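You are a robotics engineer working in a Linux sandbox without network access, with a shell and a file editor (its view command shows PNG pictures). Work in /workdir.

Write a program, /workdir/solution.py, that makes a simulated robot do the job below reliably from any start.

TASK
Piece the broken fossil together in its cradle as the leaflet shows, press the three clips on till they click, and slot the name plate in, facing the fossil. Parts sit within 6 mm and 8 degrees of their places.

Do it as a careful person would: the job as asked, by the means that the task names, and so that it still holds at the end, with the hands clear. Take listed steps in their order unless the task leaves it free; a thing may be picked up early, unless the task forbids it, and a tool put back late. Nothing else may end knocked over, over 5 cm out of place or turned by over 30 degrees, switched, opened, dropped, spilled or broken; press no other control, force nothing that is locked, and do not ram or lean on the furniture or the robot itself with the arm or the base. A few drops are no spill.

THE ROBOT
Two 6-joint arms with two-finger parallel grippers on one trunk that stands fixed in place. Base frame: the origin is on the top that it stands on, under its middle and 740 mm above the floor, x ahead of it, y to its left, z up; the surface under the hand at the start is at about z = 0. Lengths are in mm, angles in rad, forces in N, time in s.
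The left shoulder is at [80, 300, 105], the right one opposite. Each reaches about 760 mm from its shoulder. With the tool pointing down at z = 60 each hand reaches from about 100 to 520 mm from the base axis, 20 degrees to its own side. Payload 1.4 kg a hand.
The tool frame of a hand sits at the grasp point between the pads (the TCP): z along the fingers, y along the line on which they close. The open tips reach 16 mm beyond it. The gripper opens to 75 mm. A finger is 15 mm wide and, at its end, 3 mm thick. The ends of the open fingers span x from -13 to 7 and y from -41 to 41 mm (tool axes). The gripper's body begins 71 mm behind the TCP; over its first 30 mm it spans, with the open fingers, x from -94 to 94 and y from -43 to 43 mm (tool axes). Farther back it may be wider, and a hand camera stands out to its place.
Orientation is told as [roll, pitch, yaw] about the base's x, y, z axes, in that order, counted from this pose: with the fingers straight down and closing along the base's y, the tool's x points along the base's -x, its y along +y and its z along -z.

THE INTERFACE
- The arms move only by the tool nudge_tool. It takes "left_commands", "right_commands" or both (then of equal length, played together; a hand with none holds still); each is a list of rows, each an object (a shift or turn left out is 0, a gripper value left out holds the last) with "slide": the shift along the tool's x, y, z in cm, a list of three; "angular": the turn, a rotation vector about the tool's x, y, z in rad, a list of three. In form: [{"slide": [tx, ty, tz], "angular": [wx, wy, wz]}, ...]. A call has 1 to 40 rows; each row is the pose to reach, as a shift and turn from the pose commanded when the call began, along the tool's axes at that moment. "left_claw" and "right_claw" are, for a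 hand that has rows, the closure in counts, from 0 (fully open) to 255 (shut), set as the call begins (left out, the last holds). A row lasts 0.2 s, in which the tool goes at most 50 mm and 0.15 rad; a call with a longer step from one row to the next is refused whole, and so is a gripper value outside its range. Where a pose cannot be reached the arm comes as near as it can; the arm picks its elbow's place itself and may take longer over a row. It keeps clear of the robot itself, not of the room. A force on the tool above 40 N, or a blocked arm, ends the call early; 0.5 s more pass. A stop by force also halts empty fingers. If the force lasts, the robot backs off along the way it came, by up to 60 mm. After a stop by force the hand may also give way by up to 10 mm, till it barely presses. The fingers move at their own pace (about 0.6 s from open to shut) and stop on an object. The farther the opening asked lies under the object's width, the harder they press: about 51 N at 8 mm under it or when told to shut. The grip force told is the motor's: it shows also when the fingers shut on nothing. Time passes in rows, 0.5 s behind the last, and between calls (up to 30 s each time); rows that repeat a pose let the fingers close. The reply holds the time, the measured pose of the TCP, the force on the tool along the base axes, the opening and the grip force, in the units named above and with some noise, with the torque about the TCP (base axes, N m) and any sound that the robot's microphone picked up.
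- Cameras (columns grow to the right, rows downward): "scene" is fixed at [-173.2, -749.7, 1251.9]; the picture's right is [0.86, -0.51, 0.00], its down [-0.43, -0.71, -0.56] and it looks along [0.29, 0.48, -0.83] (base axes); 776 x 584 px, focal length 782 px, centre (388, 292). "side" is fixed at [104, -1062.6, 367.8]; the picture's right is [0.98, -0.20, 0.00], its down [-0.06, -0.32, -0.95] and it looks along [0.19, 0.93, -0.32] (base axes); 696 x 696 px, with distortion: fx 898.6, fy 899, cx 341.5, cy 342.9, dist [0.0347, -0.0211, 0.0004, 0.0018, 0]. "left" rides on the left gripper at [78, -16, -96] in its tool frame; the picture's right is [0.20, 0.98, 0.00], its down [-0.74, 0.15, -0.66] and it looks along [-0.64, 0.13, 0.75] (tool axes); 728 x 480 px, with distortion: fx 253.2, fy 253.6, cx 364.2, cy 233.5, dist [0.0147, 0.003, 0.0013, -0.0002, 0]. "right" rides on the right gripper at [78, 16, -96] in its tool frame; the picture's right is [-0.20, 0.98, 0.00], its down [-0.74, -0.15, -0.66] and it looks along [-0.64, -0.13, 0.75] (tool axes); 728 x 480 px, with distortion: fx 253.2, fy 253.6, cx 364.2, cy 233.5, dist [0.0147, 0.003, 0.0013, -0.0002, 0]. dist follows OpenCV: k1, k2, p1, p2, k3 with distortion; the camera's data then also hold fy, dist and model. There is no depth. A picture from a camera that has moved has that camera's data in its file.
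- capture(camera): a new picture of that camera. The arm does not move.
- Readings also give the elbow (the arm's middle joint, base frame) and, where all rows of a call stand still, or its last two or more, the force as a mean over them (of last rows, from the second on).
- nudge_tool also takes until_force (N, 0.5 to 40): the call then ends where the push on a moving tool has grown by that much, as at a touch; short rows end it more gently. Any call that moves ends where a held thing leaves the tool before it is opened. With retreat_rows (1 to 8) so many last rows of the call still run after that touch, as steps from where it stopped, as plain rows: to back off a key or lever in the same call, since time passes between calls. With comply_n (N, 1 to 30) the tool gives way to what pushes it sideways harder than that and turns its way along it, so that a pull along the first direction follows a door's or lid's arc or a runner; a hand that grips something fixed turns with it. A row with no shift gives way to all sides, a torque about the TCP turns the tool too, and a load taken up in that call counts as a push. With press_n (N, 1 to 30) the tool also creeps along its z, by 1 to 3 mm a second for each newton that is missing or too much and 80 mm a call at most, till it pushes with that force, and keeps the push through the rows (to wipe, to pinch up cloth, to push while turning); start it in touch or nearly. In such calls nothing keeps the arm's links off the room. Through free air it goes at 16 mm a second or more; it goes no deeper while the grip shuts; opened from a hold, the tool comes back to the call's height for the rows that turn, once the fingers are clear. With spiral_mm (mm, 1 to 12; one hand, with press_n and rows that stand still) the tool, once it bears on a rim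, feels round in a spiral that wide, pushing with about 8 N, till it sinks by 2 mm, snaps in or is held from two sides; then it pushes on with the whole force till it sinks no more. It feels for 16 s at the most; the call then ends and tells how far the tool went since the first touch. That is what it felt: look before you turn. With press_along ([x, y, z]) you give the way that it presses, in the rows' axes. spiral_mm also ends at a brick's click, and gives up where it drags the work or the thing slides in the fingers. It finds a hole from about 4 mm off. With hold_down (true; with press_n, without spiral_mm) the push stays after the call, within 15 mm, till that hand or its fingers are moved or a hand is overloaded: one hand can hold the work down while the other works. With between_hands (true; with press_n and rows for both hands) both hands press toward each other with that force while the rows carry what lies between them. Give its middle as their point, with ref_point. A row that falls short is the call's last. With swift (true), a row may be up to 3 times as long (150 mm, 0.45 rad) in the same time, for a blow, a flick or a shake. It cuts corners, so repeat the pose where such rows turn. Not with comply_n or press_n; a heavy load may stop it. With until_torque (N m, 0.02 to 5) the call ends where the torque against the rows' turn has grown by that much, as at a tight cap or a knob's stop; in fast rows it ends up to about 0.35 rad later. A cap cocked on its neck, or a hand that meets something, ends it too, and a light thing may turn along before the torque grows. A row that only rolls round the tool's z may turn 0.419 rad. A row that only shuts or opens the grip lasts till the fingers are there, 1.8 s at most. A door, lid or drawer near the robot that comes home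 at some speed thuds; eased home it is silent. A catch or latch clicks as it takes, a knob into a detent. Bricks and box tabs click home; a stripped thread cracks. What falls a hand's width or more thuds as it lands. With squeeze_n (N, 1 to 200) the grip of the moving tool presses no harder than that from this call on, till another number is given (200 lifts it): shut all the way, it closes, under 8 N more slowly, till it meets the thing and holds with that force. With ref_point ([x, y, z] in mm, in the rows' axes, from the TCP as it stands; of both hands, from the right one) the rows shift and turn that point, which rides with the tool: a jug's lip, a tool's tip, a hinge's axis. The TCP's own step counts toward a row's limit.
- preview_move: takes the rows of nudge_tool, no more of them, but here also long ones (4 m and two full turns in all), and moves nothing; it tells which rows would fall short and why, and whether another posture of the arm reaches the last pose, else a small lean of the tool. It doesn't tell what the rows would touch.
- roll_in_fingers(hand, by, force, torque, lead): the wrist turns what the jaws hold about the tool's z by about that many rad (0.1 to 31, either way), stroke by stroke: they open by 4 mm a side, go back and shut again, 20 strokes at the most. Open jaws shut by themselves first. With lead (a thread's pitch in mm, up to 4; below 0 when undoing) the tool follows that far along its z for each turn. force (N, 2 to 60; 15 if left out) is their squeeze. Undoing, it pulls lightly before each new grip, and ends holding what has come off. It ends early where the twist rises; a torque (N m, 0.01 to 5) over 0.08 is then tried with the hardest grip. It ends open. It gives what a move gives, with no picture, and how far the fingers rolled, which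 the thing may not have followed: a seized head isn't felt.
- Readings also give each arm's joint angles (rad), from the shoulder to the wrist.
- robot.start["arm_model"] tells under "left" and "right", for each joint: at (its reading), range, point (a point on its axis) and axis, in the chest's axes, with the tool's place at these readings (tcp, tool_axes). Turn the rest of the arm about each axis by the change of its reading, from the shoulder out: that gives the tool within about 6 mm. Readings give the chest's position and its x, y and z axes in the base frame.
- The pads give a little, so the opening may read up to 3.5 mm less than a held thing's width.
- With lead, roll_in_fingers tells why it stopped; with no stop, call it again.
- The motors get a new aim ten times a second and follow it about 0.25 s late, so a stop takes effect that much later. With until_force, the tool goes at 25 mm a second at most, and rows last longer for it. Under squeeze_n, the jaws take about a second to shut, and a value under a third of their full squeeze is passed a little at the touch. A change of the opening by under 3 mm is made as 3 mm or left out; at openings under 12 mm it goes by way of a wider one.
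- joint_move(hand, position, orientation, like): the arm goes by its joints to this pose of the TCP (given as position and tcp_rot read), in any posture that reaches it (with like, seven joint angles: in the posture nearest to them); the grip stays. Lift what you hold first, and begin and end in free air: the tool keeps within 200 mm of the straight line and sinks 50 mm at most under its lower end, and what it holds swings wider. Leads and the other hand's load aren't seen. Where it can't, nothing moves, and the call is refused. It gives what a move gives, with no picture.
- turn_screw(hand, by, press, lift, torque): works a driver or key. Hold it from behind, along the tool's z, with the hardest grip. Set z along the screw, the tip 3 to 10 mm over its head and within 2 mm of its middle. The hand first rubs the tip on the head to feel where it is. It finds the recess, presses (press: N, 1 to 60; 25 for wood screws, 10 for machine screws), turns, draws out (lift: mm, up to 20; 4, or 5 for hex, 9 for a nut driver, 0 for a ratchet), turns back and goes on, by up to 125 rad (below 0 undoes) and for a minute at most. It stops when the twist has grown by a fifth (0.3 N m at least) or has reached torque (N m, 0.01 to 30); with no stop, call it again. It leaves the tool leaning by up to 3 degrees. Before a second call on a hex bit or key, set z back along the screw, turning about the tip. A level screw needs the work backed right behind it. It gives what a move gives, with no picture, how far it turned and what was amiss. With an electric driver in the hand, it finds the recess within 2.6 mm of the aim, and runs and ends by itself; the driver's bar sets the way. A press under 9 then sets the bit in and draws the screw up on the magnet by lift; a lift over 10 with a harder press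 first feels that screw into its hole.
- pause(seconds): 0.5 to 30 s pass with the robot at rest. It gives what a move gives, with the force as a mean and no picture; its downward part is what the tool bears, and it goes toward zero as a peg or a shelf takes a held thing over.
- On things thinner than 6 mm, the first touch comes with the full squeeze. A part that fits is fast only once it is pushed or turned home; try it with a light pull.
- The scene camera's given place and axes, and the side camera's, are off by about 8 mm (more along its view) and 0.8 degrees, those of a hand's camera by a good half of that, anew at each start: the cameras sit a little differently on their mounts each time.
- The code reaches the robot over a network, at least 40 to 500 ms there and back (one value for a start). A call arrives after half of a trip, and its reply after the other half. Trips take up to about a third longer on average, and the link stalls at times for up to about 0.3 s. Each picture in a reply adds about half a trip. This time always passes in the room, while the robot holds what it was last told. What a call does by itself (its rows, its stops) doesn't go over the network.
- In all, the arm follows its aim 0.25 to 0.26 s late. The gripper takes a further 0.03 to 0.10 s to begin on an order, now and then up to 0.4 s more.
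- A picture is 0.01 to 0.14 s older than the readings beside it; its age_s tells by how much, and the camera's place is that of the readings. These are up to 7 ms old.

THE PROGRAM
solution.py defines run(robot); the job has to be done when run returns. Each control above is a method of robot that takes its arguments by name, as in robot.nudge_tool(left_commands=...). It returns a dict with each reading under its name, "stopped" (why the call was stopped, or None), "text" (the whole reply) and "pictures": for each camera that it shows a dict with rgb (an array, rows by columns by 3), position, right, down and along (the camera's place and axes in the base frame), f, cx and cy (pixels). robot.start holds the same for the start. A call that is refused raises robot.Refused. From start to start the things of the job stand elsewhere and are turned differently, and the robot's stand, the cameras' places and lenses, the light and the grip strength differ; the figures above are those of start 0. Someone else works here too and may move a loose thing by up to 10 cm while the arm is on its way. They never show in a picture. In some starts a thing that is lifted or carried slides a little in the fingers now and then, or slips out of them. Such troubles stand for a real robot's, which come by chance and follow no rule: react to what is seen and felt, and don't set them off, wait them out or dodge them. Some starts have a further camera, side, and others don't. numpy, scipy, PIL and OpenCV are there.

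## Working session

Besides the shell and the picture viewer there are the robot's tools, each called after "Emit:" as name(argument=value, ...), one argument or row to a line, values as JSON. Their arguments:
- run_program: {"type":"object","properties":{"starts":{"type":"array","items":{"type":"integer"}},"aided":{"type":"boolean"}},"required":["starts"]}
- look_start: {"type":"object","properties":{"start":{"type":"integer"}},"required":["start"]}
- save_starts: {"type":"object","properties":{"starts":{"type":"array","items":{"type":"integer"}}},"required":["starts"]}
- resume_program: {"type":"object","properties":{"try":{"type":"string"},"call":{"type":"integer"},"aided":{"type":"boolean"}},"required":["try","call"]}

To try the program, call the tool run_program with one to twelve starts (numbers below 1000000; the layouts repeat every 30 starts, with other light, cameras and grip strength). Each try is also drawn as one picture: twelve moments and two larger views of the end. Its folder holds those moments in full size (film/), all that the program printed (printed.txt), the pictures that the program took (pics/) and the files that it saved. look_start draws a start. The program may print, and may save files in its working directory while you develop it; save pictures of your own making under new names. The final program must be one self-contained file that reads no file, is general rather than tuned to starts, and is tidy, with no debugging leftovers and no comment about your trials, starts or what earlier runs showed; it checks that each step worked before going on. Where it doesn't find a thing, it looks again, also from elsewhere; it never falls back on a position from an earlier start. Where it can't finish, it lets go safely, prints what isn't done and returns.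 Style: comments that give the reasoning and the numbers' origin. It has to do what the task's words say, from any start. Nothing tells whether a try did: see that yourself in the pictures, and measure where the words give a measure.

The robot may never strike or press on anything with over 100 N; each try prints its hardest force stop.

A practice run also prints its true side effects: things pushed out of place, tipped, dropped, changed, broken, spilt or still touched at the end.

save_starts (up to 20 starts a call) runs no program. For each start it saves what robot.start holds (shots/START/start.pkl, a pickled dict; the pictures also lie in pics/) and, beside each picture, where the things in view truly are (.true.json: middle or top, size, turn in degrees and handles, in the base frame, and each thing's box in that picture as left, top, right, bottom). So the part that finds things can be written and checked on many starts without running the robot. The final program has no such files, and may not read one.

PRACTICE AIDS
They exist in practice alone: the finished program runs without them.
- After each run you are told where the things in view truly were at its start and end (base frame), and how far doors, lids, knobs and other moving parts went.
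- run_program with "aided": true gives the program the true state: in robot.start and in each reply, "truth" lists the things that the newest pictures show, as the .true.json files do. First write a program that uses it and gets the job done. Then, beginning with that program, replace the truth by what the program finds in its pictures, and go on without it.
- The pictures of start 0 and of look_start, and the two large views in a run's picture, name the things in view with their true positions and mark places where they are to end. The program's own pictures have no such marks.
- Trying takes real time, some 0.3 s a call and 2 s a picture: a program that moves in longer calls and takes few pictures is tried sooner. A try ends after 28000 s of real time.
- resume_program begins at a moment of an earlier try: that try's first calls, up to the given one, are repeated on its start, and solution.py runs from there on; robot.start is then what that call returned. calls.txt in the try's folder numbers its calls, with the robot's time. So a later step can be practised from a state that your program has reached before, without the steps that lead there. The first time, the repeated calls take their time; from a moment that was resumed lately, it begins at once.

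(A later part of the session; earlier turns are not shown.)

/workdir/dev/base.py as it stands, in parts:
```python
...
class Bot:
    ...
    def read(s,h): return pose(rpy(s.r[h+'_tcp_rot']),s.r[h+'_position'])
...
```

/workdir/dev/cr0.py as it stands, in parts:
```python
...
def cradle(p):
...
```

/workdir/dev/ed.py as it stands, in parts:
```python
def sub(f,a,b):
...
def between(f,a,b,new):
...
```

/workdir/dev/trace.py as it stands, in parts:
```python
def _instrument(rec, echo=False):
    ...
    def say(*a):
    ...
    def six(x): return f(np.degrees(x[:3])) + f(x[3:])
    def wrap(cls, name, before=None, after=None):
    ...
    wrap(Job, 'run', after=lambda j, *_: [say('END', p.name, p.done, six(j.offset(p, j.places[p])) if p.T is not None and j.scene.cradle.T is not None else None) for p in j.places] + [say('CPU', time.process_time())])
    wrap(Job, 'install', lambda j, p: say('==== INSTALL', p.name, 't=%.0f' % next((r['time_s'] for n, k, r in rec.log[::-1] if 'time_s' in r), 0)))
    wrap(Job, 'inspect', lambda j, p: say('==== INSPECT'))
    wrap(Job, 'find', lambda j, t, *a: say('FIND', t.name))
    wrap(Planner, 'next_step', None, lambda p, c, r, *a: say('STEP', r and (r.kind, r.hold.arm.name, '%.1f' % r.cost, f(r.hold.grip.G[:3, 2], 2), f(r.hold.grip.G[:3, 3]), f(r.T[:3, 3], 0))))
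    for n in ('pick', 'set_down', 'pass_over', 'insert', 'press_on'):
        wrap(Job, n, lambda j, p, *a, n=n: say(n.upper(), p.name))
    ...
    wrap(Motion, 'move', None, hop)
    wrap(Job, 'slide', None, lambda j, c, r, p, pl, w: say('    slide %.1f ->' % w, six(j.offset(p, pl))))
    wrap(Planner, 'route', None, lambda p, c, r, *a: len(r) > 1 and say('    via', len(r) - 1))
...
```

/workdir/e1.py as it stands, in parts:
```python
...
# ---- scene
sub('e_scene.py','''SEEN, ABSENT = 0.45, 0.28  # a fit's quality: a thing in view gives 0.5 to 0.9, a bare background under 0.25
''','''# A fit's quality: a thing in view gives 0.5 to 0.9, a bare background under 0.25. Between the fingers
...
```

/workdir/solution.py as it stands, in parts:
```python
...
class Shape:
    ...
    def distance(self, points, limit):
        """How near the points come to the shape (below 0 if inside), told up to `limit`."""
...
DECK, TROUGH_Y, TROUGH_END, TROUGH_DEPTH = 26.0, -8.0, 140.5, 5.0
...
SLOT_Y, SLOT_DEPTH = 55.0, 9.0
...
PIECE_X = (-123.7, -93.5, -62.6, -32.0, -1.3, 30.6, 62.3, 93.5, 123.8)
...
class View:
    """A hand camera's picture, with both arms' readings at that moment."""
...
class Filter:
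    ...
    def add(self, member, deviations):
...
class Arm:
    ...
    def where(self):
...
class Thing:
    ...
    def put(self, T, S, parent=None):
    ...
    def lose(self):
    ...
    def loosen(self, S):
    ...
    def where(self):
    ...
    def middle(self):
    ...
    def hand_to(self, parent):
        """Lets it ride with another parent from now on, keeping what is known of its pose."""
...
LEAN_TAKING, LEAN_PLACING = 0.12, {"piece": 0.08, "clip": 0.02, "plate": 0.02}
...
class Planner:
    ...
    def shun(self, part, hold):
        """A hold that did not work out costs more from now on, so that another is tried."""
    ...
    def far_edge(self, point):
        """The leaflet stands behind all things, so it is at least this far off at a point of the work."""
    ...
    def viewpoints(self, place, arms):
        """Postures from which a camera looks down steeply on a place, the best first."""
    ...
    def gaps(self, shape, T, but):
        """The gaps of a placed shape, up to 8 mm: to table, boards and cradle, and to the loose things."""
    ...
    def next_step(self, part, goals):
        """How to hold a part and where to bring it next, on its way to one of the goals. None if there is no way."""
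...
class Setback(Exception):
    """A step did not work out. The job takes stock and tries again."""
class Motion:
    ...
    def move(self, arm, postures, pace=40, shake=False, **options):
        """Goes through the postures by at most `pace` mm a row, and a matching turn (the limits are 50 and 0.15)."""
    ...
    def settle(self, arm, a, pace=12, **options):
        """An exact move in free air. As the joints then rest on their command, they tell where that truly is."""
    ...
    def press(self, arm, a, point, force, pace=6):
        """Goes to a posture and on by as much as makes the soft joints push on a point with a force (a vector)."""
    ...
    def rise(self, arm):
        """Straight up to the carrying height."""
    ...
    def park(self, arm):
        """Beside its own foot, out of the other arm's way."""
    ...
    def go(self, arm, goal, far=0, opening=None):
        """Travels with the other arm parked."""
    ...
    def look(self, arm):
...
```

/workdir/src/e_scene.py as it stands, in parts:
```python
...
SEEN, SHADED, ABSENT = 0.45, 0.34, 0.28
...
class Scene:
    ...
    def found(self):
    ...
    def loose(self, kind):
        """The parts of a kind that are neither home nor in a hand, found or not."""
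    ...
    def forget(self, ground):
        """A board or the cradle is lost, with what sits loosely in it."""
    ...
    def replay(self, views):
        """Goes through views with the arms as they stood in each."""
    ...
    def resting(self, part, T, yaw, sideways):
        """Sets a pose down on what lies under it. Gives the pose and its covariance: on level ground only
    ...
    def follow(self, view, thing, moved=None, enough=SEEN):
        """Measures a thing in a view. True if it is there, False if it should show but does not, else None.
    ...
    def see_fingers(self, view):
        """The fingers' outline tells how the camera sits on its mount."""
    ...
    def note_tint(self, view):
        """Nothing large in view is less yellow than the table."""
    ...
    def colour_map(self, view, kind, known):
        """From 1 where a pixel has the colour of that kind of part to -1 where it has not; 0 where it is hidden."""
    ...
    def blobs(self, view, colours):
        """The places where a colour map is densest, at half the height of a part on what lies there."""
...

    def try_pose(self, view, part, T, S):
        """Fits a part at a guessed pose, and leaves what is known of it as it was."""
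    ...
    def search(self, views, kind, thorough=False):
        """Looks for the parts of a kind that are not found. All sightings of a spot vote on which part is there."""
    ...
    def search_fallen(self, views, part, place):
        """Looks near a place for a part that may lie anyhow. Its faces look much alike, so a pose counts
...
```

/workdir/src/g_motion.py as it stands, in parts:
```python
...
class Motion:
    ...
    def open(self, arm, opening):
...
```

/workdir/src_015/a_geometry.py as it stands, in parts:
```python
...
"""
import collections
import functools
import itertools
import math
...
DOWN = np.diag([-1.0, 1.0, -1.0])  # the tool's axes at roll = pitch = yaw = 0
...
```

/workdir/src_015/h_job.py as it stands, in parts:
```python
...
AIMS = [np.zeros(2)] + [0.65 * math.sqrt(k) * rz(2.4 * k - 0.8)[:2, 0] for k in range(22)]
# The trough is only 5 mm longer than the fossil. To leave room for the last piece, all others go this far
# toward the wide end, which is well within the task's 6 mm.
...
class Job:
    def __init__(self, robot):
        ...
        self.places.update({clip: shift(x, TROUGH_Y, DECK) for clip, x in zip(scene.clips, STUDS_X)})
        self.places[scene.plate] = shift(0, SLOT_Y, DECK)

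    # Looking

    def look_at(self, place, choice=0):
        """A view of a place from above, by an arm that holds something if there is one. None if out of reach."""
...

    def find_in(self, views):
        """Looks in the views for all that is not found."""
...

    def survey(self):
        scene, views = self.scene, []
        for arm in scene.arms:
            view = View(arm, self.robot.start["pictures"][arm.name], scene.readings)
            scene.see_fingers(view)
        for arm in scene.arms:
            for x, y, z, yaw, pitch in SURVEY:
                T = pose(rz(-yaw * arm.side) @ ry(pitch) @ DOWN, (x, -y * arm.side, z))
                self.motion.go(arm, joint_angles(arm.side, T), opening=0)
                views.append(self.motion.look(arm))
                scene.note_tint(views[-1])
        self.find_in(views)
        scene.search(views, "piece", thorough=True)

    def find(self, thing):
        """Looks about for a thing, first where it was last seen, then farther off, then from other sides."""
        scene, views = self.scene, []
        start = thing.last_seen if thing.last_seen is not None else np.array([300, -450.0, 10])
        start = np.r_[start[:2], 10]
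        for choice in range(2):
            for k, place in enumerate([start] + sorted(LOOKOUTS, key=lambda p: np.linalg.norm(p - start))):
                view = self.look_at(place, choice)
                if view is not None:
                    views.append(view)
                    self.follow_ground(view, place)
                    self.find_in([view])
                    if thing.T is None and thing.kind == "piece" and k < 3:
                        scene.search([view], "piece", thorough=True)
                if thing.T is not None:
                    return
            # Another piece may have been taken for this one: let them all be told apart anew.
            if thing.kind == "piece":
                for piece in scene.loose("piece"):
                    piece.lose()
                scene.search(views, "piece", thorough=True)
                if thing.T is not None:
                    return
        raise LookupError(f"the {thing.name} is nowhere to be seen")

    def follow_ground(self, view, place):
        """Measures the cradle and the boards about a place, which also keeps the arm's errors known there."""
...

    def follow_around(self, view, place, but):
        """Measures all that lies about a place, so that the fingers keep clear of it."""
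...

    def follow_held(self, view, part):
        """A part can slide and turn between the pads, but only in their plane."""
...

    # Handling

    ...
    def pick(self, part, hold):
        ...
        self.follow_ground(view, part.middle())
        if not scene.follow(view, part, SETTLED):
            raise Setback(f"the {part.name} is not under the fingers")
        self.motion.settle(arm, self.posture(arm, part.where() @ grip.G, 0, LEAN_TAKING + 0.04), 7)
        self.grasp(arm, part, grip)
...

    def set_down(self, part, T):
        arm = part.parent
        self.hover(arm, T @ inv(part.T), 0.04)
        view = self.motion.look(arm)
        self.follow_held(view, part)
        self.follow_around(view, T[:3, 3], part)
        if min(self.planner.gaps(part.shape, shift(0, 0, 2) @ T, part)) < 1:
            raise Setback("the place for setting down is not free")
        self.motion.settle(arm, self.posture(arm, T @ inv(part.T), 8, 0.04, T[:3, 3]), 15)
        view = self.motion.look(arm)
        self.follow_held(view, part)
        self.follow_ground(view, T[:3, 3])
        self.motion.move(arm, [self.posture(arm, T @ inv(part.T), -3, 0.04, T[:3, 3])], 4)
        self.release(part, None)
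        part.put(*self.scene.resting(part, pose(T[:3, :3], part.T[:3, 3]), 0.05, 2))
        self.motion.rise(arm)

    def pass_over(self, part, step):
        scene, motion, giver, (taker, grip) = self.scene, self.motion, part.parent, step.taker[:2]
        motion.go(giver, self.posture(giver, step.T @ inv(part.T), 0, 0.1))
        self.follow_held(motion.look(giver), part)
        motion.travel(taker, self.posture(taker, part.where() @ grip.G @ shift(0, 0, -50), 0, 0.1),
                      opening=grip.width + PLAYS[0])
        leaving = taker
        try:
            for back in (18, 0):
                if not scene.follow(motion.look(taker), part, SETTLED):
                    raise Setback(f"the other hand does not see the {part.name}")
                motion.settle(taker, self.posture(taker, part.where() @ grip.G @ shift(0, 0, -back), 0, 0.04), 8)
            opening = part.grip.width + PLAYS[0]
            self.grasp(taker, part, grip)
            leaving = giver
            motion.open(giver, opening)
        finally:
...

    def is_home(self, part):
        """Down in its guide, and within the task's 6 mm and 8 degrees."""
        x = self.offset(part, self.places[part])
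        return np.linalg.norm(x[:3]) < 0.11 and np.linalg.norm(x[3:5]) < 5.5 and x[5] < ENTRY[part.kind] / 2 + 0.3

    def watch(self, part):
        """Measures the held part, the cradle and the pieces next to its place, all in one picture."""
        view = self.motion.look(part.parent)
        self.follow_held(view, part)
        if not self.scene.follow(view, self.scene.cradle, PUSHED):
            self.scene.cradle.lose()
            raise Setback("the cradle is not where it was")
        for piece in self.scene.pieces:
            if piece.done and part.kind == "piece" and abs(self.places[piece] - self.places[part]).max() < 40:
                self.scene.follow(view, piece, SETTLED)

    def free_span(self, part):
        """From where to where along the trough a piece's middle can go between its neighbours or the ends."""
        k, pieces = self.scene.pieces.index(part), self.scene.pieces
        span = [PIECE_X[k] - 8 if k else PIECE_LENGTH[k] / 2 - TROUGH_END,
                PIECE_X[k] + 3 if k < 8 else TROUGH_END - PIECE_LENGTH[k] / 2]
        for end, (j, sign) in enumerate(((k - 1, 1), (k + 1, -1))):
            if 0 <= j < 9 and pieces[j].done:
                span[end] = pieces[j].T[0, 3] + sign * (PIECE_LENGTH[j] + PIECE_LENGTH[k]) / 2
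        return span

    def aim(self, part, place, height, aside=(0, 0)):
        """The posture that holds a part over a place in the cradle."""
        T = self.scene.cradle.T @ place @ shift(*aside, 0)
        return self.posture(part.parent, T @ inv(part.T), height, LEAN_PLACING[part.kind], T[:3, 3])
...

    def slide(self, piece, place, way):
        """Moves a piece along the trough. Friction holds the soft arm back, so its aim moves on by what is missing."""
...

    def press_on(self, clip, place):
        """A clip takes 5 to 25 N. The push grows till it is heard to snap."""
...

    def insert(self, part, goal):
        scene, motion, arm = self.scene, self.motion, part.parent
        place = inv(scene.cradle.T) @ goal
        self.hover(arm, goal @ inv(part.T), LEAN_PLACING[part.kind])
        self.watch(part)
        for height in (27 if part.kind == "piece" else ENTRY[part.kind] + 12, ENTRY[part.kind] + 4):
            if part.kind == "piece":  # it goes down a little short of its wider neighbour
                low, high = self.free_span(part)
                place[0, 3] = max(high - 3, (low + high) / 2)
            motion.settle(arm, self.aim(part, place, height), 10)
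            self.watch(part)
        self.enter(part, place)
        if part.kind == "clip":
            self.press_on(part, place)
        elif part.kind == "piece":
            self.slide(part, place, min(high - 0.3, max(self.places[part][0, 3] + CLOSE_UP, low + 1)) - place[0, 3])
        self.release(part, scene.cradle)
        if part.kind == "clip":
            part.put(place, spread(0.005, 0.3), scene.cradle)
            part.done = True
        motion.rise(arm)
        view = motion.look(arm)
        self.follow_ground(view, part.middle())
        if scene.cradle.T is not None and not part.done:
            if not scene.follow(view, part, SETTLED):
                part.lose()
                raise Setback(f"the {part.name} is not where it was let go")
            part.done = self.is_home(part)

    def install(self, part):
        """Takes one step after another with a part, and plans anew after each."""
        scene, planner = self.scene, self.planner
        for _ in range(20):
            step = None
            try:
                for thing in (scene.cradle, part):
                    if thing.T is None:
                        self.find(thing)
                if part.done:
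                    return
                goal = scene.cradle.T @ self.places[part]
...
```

```bash
cd /workdir && cat > e2.py <<'EOF'
import sys; sys.path.insert(0,'dev')
from ed import *
f='h_job.py'
between(f,'# The trough is only 5 mm longer','ENTRY =','''# In their places the pieces keep 1 mm from each other and from the trough's ends, so there are only 10 mm to
# spare. To leave room for the last piece, the others go this far toward the wide end: well within the task's 6 mm.
GAP, CLOSE_UP = 1.0, 2.5
''')
between(f,'    def look_at(','    def find_in(','''    def look_at(self, place, axis=None, choice=0):
        """A view of a place from above, by an arm that holds something if there is one. None if out of reach."""
        arms = [arm for arm in self.scene.arms if self.scene.held(arm)] or self.scene.arms
        options = self.planner.viewpoints(place, arms, axis)
        if not options:
            return None
        arm, posture = options[min(3 * choice, len(options) - 1)]
        self.motion.go(arm, posture, self.planner.far_edge(place), None if self.scene.held(arm) else 0)
        view = self.motion.look(arm)
        self.follow_ground(view, place)
        return view

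''')
between(f,'    def survey(','    def follow_around(','''    def survey(self):
        scene, views = self.scene, []
        for arm in scene.arms:
            scene.see_fingers(View(arm, self.robot.start["pictures"][arm.name], scene.readings))
        for arm, (x, y, z, yaw, pitch) in itertools.product(scene.arms, SURVEY):
            T = pose(rz(-yaw * arm.side) @ ry(pitch) @ DOWN, (x, -y * arm.side, z))
            with contextlib.suppress(Setback):  # what a missed view would have shown is looked for later
                self.motion.go(arm, joint_angles(arm.side, T), opening=0)
            views.append(self.motion.look(arm))
            scene.note_tint(views[-1])
        self.find_in(views)
        scene.search(views, "piece", thorough=True)

    def search_at(self, part, place):
        """Looks at a place from up to three sides, for a part that may have fallen over there."""
        views, axis = [], None
        for _ in range(3):
            view = self.look_at(place, axis)
            if view is not None:
                views.append(view)
                self.find_in([view])
                axis = rz(np.pi / 3) @ (view.arm.where()[:3, 0] if axis is None else axis)
            if part.T is not None or not views:
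                return
        self.scene.search_fallen(views, part, place)
        if part.T is None and part.kind == "piece":
            self.scene.search(views, "piece", thorough=True)

    def find(self, thing):
        """Looks about for a thing: where it was last seen, then ever farther off, then from other sides."""
        scene, views, start = self.scene, [], np.array([300, -450.0, 10])
        if thing.last_seen is not None:
            start = np.r_[apply(thing.last_seen, thing.shape.centre)[:2], 10]
            if thing in scene.parts:
                self.search_at(thing, start)
        for choice in range(2):
            for place in sorted(LOOKOUTS, key=lambda p: np.linalg.norm(p - start)):
                if thing.T is not None:
                    return
                view = self.look_at(place, None, choice)
                if view is not None:
                    views.append(view)
                    self.find_in([view])
            # Another piece may have been taken for this one: let them all be told apart anew.
            if thing.T is None and thing.kind == "piece":
                for piece in scene.loose("piece"):
                    piece.lose()
                scene.search(views, "piece", thorough=True)
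            for place in scene.unexplained(views, thing.kind) if thing in scene.parts else []:
                if thing.T is None:
                    self.search_at(thing, place)
        if thing.T is None:
            raise LookupError(f"the {thing.name} is nowhere to be seen")

    def follow_ground(self, view, place):
        """Measures the cradle and the boards about a place, which also keeps the arm's errors known there."""
        for thing in [self.scene.cradle, *self.scene.boards]:
            if thing.T is not None and thing.shape.distance(apply(inv(thing.T), place[None]), 90) < 90:
                if self.scene.follow(view, thing, PUSHED) is False:
                    self.scene.forget(thing)

''')
between(f,'    def follow_held(','    # Handling','''    def see_held(self, view, part):
        """A part can slide and turn between the pads, but only in their plane. False if it clearly does not show."""
        to_part = adjoint(inv(part.T))
        slid = to_part @ spread((0.01, 0.15, 0.01), (5, 0.2, 5)) @ to_part.T
        part.loosen(slid / 400)
        seen = self.scene.follow(view, part, slid, SHADED) or self.scene.follow(view, part, 9 * slid, SHADED)
        return seen is not False

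    def follow_held(self, view, part):
        if not self.see_held(view, part):
            raise Setback(f"the {part.name} does not show between the fingers")

''')
sub(f,'''        if not scene.follow(view, part, SETTLED):
            raise Setback(f"the {part.name} is not under the fingers")
''','''        if part.T is None or not scene.follow(view, part, SETTLED, SHADED):
            raise Setback(f"the {part.name} is not under the fingers")
''')
between(f,'    def set_down(','    def pass_over(','''    def set_down(self, part, T):
        """Puts a held part on the ground. Unless it is upright and in plain view, it has to be found again."""
        arm = part.parent
        self.hover(arm, T @ inv(part.T), 0.04)
        view = self.motion.look(arm)
        self.see_held(view, part)
        self.follow_around(view, T[:3, 3], part)
        if min(self.planner.gaps(part.shape, shift(0, 0, 2) @ T, part)) < 1:
            raise Setback("the place for setting down is not free")
        self.motion.settle(arm, self.posture(arm, T @ inv(part.T), 8, 0.04, T[:3, 3]), 15)
        view = self.motion.look(arm)
        known = self.see_held(view, part) and T[2, 2] > 0.999
        self.follow_ground(view, T[:3, 3])
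        self.lower(part, T)
        if known:
            part.put(*self.scene.resting(part, pose(T[:3, :3], part.T[:3, 3]), 0.05, 2))
        else:
            part.lose()

    def lower(self, part, T):
        """Brings a part down till the ground bears it, and lets go."""
        arm = part.parent
        self.motion.move(arm, [self.posture(arm, T @ inv(part.T), -3, 0.04, T[:3, 3])], 4)
        self.release(part, None)
        self.motion.rise(arm)

    def put_aside(self, part):
        step = self.planner.next_step(part, [])
        if step is None:
            raise LookupError(f"there is no room to set down the {part.name}")
        self.set_down(part, step.T)

''')
sub(f,'''                if not scene.follow(motion.look(taker), part, SETTLED):''','''                if not scene.follow(motion.look(taker), part, SETTLED, SHADED):''')
between(f,'    def is_home(','    def aim(','''    def is_home(self, part):
        """Down in its guide (a part on a rim is 5 mm up or more), and within the task's 6 mm and 8 degrees."""
        x = self.offset(part, self.places[part])
        return np.linalg.norm(x[:3]) < 0.11 and np.linalg.norm(x[3:5]) < 5.5 and x[5] < 2.8

    def watch(self, part):
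        """Measures the held part, the cradle and the pieces next to its place, all in one picture."""
        scene, view = self.scene, self.motion.look(part.parent)
        self.follow_held(view, part)
        if not scene.follow(view, scene.cradle, PUSHED):
            scene.forget(scene.cradle)
            raise Setback("the cradle is not where it was")
        for piece in scene.pieces:
            if piece.done and part.kind == "piece" and abs(self.places[piece] - self.places[part]).max() < 40:
                if scene.follow(view, piece, SETTLED) is False:
                    piece.done = False
                    raise Setback(f"the {piece.name} does not show in its place")

    def free_span(self, piece):
        """How far from its place a piece can go along the trough: toward the narrow end, and the wide one."""
        k, pieces, span = self.scene.pieces.index(piece), self.scene.pieces, []
        for j in (k - 1, k + 1):
            if j in (-1, 9):
                span.append((j - k) * GAP)
            else:
                span.append(pieces[j].T[0, 3] - PIECE_X[j] + (j - k) * GAP if pieces[j].done else (j - k) * 10)
        return span

''')
between(f,'    def slide(','    def press_on(','''    def approach(self, part, place, height):
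        self.motion.settle(part.parent, self.aim(part, place, height), 10)
        self.watch(part)
        if self.offset(part, place)[5] > height + 4:
            raise Setback(f"something is in the {part.name}'s way")

    def lay_in(self, piece, place):
        """A piece goes down 4 mm short of its wider neighbour, and is then slid up to it."""
        k = self.scene.pieces.index(piece)
        for height in (27, TROUGH_DEPTH + 4):  # over the other pieces, then over the rim
            low, high = self.free_span(piece)
            along = max(high - 4, (low + high) / 2) if k else high - 4
            self.approach(piece, place @ shift(along, 0, 0), height)
        along = max(along, min(low + 2.5, high))
        self.enter(piece, place @ shift(along, 0, 0))
        # Friction holds the soft arm back, so its aim moves on by what is missing.
        aim = goal = min(CLOSE_UP, (9 - k) * GAP) if k else along
        for _ in range(6):
            if self.offset(piece, place)[3] < goal - 0.5:
                self.motion.move(piece.parent, [self.aim(piece, place, 1, (aim, 0))], 3, shake=True)
                aim += min(goal - self.offset(piece, place)[3], 3)
        self.motion.move(piece.parent, [self.aim(piece, place, -1, self.offset(piece, place)[3:5])], 3)

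    def seat(self, plate, place):
        """The camera sees the plate edge on, so a corner might hang unseen on the slot's end. A push of 3 N
        toward each end lets it drop."""
        posture, along = self.aim(plate, place, 0), self.scene.cradle.T[:3, 0]
        for force in (3 * along - 2 * UP, -3 * along - 2 * UP, -3 * UP):
            self.motion.press(plate.parent, posture, apply(self.scene.cradle.T, place[:3, 3]), force)

''')
between(f,'    def insert(',None,'''    def insert(self, part, goal):
        scene, motion, arm = self.scene, self.motion, part.parent
        place = inv(scene.cradle.T) @ goal
        self.hover(arm, goal @ inv(part.T), LEAN_PLACING[part.kind])
        self.watch(part)
        if part.kind == "piece":
            self.lay_in(part, place)
        else:
            for height in (12, 4):
                self.approach(part, place, ENTRY[part.kind] + height)
            self.enter(part, place)
            self.press_on(part, place) if part.kind == "clip" else self.seat(part, place)
        self.release(part, scene.cradle)
        if part.kind == "clip":  # the click tells more than a picture could
            part.put(place, spread(0.005, 0.3), scene.cradle)
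            part.done = True
        motion.rise(arm)
        if part.kind == "piece":
            view = motion.look(arm)
            self.follow_ground(view, part.middle())
            part.done = part.T is not None and bool(scene.follow(view, part, SETTLED)) and self.is_home(part)

    def inspect(self, parts):
        """Looks at parts in the cradle from across the trough, which shows best how they lie. Those that are
        not home count as loose again."""
        scene, unseen, missed = self.scene, list(parts), set()
        for choice, part in itertools.product(range(2), parts):
            view = self.look_at(part.middle(), scene.cradle.T[:3, 1], choice) if part in unseen else None
            if scene.cradle.T is None:
                raise Setback("the cradle is not where it was")
            for other in list(unseen if view is not None else []):
                if np.linalg.norm(other.middle() - part.middle()) < 80:
                    seen = scene.follow(view, other, 4 * SETTLED)
                    if seen:
                        unseen.remove(other)
                    elif seen is False:
                        missed.add(other)
        for part in parts:
            if part in missed and part in unseen:
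                part.lose()
            else:
                part.done = self.is_home(part)
                part.hand_to(scene.cradle if part.done else None)

    # The whole

    def carry_on(self, part):
        """Picks a part up or brings it on by one step. Each step is planned from what is known now."""
        goal = self.scene.cradle.T @ self.places[part]
        step = self.planner.next_step(part, [goal] + [goal @ pose(rz(np.pi))] * (part.kind == "clip"))
        if step is None:
            self.strikes += 1
            if self.strikes > 2:
                raise LookupError(f"no arm can bring the {part.name} to its place")
            if not isinstance(part.parent, Arm):  # it may have been seen wrongly
                part.lose()
            return
        try:
            if not isinstance(part.parent, Arm):
                self.pick(part, step.hold)
            elif step.kind == "home":
                self.insert(part, step.T)
            else:
                self.planner.shun(part, step.hold)
                self.set_down(part, step.T) if step.kind == "down" else self.pass_over(part, step)
        except Setback:
            self.planner.shun(part, step.hold)
            raise

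    def advance(self, part):
        """Does the next thing that the first unfinished part calls for."""
        scene = self.scene
        held = next(filter(None, map(scene.held, scene.arms)), None)
        if scene.cradle.T is None:
            self.find(scene.cradle)
        elif part.kind != "clip" and part.parent is scene.cradle:
            self.inspect([part])
        elif held is not None and (held is not part or self.setbacks > 2):
            self.put_aside(held)
        elif part.T is None:
            self.find(part)
        elif part.kind != "clip" and held is None and self.is_home(part):
            self.inspect([part])
        elif part.kind != "piece" and not self.checked:  # once the clips are on, no piece can be mended
            self.inspect(scene.pieces[::-1])
            self.checked = all(piece.done for piece in scene.pieces)
        else:
            self.carry_on(part)

    def work(self):
        steps = collections.Counter()
        while not all(part.done for part in self.places):
            part = next(part for part in self.places if not part.done)
            steps[part] += 1
            if steps[part] > 40:  # a part takes 2 to 4 steps, and about 7 more after a fall
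                raise LookupError(f"the {part.name} could not be put in")
            try:
                self.advance(part)
                self.setbacks = 0
            except (Setback, np.linalg.LinAlgError) as setback:
                print(f"Trying again: {setback}.")
                self.setbacks += 1

    def wind_up(self, arm):
        """Sets down what a hand still holds, at a free place or else where it is, and draws the hand back."""
        for attempt in range(4):
            with contextlib.suppress(Setback, LookupError):
                part = self.scene.held(arm)
                if part is not None and attempt < 2:
                    self.put_aside(part)
                elif part is not None:
                    self.lower(part, self.scene.resting(part, part.where(), 0, 0)[0])
                return self.motion.park(arm)

    def run(self):
        try:
            self.survey()
            self.work()
        except LookupError as trouble:
            print(f"Stopping: {trouble}.")
        for arm in sorted(self.scene.arms, key=lambda a: self.scene.held(a) is None):
            self.wind_up(arm)
        left = [part.name for part in self.places if not part.done]
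        print("Not done: " + ", ".join(left) if left else "The fossil is mounted.")


def run(robot):
    Job(robot).run()
''')
sub(f,'''        self.places[scene.plate] = shift(0, SLOT_Y, DECK)
''','''        self.places[scene.plate] = shift(0, SLOT_Y, DECK)
        self.setbacks, self.checked = 0, False  # how many steps in a row failed; whether the whole fossil was looked over
''')
sub(f,'''            self.strikes += 1
            if self.strikes > 2:
                raise LookupError(f"no arm can bring the {part.name} to its place")
            if not isinstance(part.parent, Arm):  # it may have been seen wrongly
                part.lose()
            return
''','''            self.unplanned[part] += 1
            if self.unplanned[part] > 2 or isinstance(part.parent, Arm):
                raise LookupError(f"no arm can bring the {part.name} to its place")
            part.lose()
            raise Setback(f"no grip fits the {part.name} as it was seen")
''')
sub(f,'''        self.setbacks, self.checked = 0, False  # how many steps in a row failed; whether the whole fossil was looked over
''','''        self.setbacks = 0  # how many steps in a row have failed
        self.unplanned = collections.Counter()  # how often no way was found for a part
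        self.checked = False  # whether the finished fossil has been looked over
''')
sub('a_geometry.py','import collections\n','import collections\nimport contextlib\n')
sub('e_scene.py','''    def try_pose(''','''    def unexplained(self, views, kind):
        """The places where most views show the colour of a kind of part, though nothing is known there."""
        known = [t for t in self.found() if t not in [self.cradle, *self.boards]]
        spots = [spot for view in self.replay(views) for spot in self.blobs(view, self.colour_map(view, kind, known))]
        places = []
        for spot in sorted(spots, key=lambda p: -sum(np.linalg.norm(p - other) < 20 for other in spots)):
            if all(np.linalg.norm(spot - place) > 50 for place in places):
                places.append(spot)
        return places[:4]

    def try_pose(''')
sub('dev/trace.py','''    wrap(Job, 'install', lambda j, p: say('==== INSTALL', p.name, 't=%.0f' % next((r['time_s'] for n, k, r in rec.log[::-1] if 'time_s' in r), 0)))
    wrap(Job, 'inspect', lambda j, p: say('==== INSPECT'))''','''    now = {}
    def adv(j, p):
        if now.get('part') is not p: say('==== INSTALL', p.name, 't=%.0f' % next((r['time_s'] for n, k, r in rec.log[::-1] if 'time_s' in r), 0))
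        now['part'] = p
    wrap(Job, 'advance', adv)
    wrap(Job, 'inspect', lambda j, p: say('==== INSPECT', len(p)))
    wrap(Job, 'search_at', lambda j, p, pl: say('SEARCH AT', f(pl, 0)), lambda j, c, r, p, pl: say('  FOUND', None if p.T is None else f(p.middle(), 0) + ' up ' + f(p.where()[2, :3], 2) + ' x ' + f(p.where()[:3, 0], 2)))
    wrap(Scene, 'search_fallen', lambda s, *a: time.process_time(), lambda s, c, r, *a: say('  FALLEN cpu %.0f' % (time.process_time() - c)))''')
sub('dev/trace.py',"'press_on'):","'press_on', 'put_aside'):")
sub('dev/trace.py','''    wrap(Job, 'slide', None, lambda j, c, r, p, pl, w: say('    slide %.1f ->' % w, six(j.offset(p, pl))))''','''    wrap(Job, 'lay_in', None, lambda j, c, r, p, pl: say('    laid', six(j.offset(p, pl))))
    def slid(m, c, r, arm, ps, *a, **k):
        p = m.scene.held(arm)
        if a == (3,) and p is not None: say('    slide', f((inv(m.scene.cradle.T) @ p.where())[:3, 3] - (PIECE_X[m.scene.pieces.index(p)], TROUGH_Y, DECK + .3)))
    wrap(Motion, 'move', None, slid)''')
sub('dev/trace.py',"f(r.T[:3, 3], 0))))","f(r.T[:3, 3], 0), 'tilt %.0f' % np.degrees(math.acos(min(1, r.T[2, 2]))), 'daring', p.daring)))")
EOF
python e2.py && python dev/build.py dev/trace.py dev/rec.py && python -m pyflakes solution.py; cat t40.py | head -60
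```

```text
2164 lines
from dev.load import *
def layout(s,seed=None):
    st=pickle.load(open(f'shots/{s}/start.pkl','rb'));S=Scene(st);th=truth('start%d'%s)
    if seed is not None:
        rng=np.random.default_rng(seed)
        for a in S.arms: a.errors[:6]+=rng.normal(size=6)*Arm.DEVIATION[:6]*0.8
    def P(t,sh,z=None):
        R=rz(np.radians(t['yaw']))@ry(np.pi/2 if t['tilt']>60 else 0);T=pose(R,np.array(t['centre'])-R@sh.centre)
        if z is not None: T[2,3]=z
        return T
    I=np.eye(6)
    S.cradle.put(P([t for t in th if 'cradle' in t['name']][0],CRADLE,0),I)
    for b,t in zip(S.boards,[t for t in th if 'board' in t['name']]): b.put(P(t,BOARD,0),I)
    tp=[t for t in th if t['name']=='fossil piece'];tp.sort(key=lambda t:t['size'][1])
    if len(tp)<9 or len([t for t in th if t['name']=='bridge clip'])<3: print('incomplete truth',len(tp))
    for p,t in list(zip(S.pieces,tp))+list(zip(S.clips,[t for t in th if t['name']=='bridge clip'])):
        T=S.resting(p,P(t,p.shape),0.1,1)[0];T[2,3]=max(T[2,3],P(t,p.shape)[2,3]-1);p.put(T,I)
    T=P([t for t in th if 'plate' in t['name']][0],PLATE,9);S.plate.put(T,I);S.stand.put(T,I)
    return S
def simulate(s,seed=None):
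    S=layout(s,seed);PL=Planner(S);C=S.cradle.T;out='%2d '%s;t0=time.time()
    todo=[(S.pieces[k],C@shift(PIECE_X[k],TROUGH_Y,DECK+.3),'p%d'%k) for k in range(8,-1,-1)]+[(c,C@shift(x,TROUGH_Y,DECK),'c') for c,x in zip(S.clips,STUDS_X)]+[(S.plate,C@shift(0,SLOT_Y,DECK),'P')]
    for part,goal,nm in todo:
        if part.T is None: continue
        out+=' '+nm+':'
        for n in range(4):
            st=PL.next_step(part,[goal]+[goal@pose(rz(np.pi))]*(part.kind=='clip'))
            if st is None: out+='FAIL';break
            out+=st.hold.arm.name[0].upper()+{'home':'','down':'v','pass':'>'}[st.kind]
            if PL.daring: out+='D%d'%PL.daring
            if st.cost>5: out+='(%.0f)'%st.cost
            if st.kind=='pass': part.put(inv(st.taker.grip.G),np.eye(6),st.taker.arm);part.grip=st.taker.grip
            else: part.put(st.T,np.eye(6))
            if st.kind=='home' and part.kind=='clip':
                arm=st.hold.arm;a=raised(arm,st.T@st.hold.grip.G,0,.02,st.T[:3,3])[0];b=pressing(arm,a,apply(arm.tool_at(a),(0,0,12)),-33*UP)
                if spare_travel(b)<0.01: out+='[press %.2f j%d]'%(spare_travel(b),np.minimum(b-LOWEST,HIGHEST-b).argmin())
            if st.kind=='home': break
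        part.put(goal,np.eye(6));part.done=True
    print(out,'%.0fs'%(time.time()-t0),flush=True)
if __name__=='__main__':
    for s in sys.argv[1:]: simulate(int(s))
python3.13: No module named pyflakes
```

```bash
cd /workdir && python - <<'EOF'
s=open('t40.py').read()
i=s.index("            if st.kind=='home' and part.kind=='clip':");j=s.index("            if st.kind=='home': break")
open('t40.py','w').write(s[:i]+s[j:])
EOF
export OMP_NUM_THREADS=1; (python t40.py 8 11 & python t40.py 3 27; wait) 2>&1 | cut -c1-220; cat st.py | head -40; cat tru.py
```

```text
 8  p8:L p7:R p6:L p5:LD2 p4:R p3:R p2:L p1:R p0:LvR c:R>L c:R c:R>L P:R 9s
 3  p8:LvR p7:R p6:R p5:R p4:R p3:LvR p2:R p1:R p0:R c:R>L c:R>L c:R>L P:R 13s
27  p8:R p7:R p6:R p5:R p4:R p3:R p2:L p1:R p0:L c:R c:R>L c:R>L P:R 3s
11  p8:L p7:RvR p6:L p5:LvL p4:R p3:L p2:L p1:R p0:Lv(9)L c:R c:L>(7)R c:R>L P:R 14s
import sys,re,glob,numpy as np,collections
np.set_printoptions(precision=2,suppress=True,linewidth=170)
nums=lambda l:[[float(x) for x in b.split()] for b in re.findall(r'\[([-\d. ]+)\]',l)]
for r in sorted(sum((glob.glob('runs/'+a+'*') for a in sys.argv[1:]),[])):
    L=open(r+'/trace.txt').read().split('\n')
    m=np.array([nums(l)[0] for l in L if 'settle miss' in l]);j=np.array([nums(l)[1] for l in L if 'settle miss' in l])
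    g=np.array([sum(nums(l),[]) for l in L if 'grasp off' in l])
    print(r[5:],'settle rms',np.sqrt((m**2).mean(0)),'joints',np.sqrt((j**2).mean(0)).round(),'grasp',np.sqrt((g**2).mean(0)).round(1))
    print('   hops',' '.join(l.split()[-2][:2]+l.split()[-1] for l in L if 'ENTERED' in l)[:150])
    print('   home',' '.join('%s:%.1f'%(l.split()[3],nums(l)[1][0]) for l in L if 'HOME piece' in l)[:150])
from dev.load import *
def show(name,c,yaw,pts):
    pts=np.array(pts,float).reshape(-1,2);x=((pts-c)@rz(np.radians(yaw))[:2,:2])[:,0];x=np.sort(x)[::-1]
    print(name,np.array([v-PIECE_X[8-i]-PIECES[8-i].centre[0] for i,v in enumerate(x)]).round(1))
if __name__=='__main__':
    show('b16',(301,19),13,[247,-2,280,7,305,11,337,20,368,25,393,33,424,39])
    show('b4',(278,103),-154,[352,148,327,134,296,119,273,110,244,94,215,82,191,69,163,57])
    show('b7',(384.5,-128),-96,[385,-41,384,-71,380,-104,375,-129,374,-162,368,-193,367,-220,363,-250])
    show('b3',(296,-171),-155,[371,-127,345,-140,314,-155,290,-164,261,-180,232,-191,209,-205,181,-217])
    show('s3',(296,-171),-155,[403,-113,379,-123,352,-137,320,-151,296,-162,266,-177,235,-191,210,-204,181,-216])
    show('s8',(238,-142.5),167,[339,-157,306,-150,271,-142,247,-136,211,-128,179,-121,152,-115,121,-108])
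    show('s24',(305,-125),-53,[225,-33,241,-55,260,-78,280,-105,295,-126,317,-153,336,-180,354,-202,373,-227])
```

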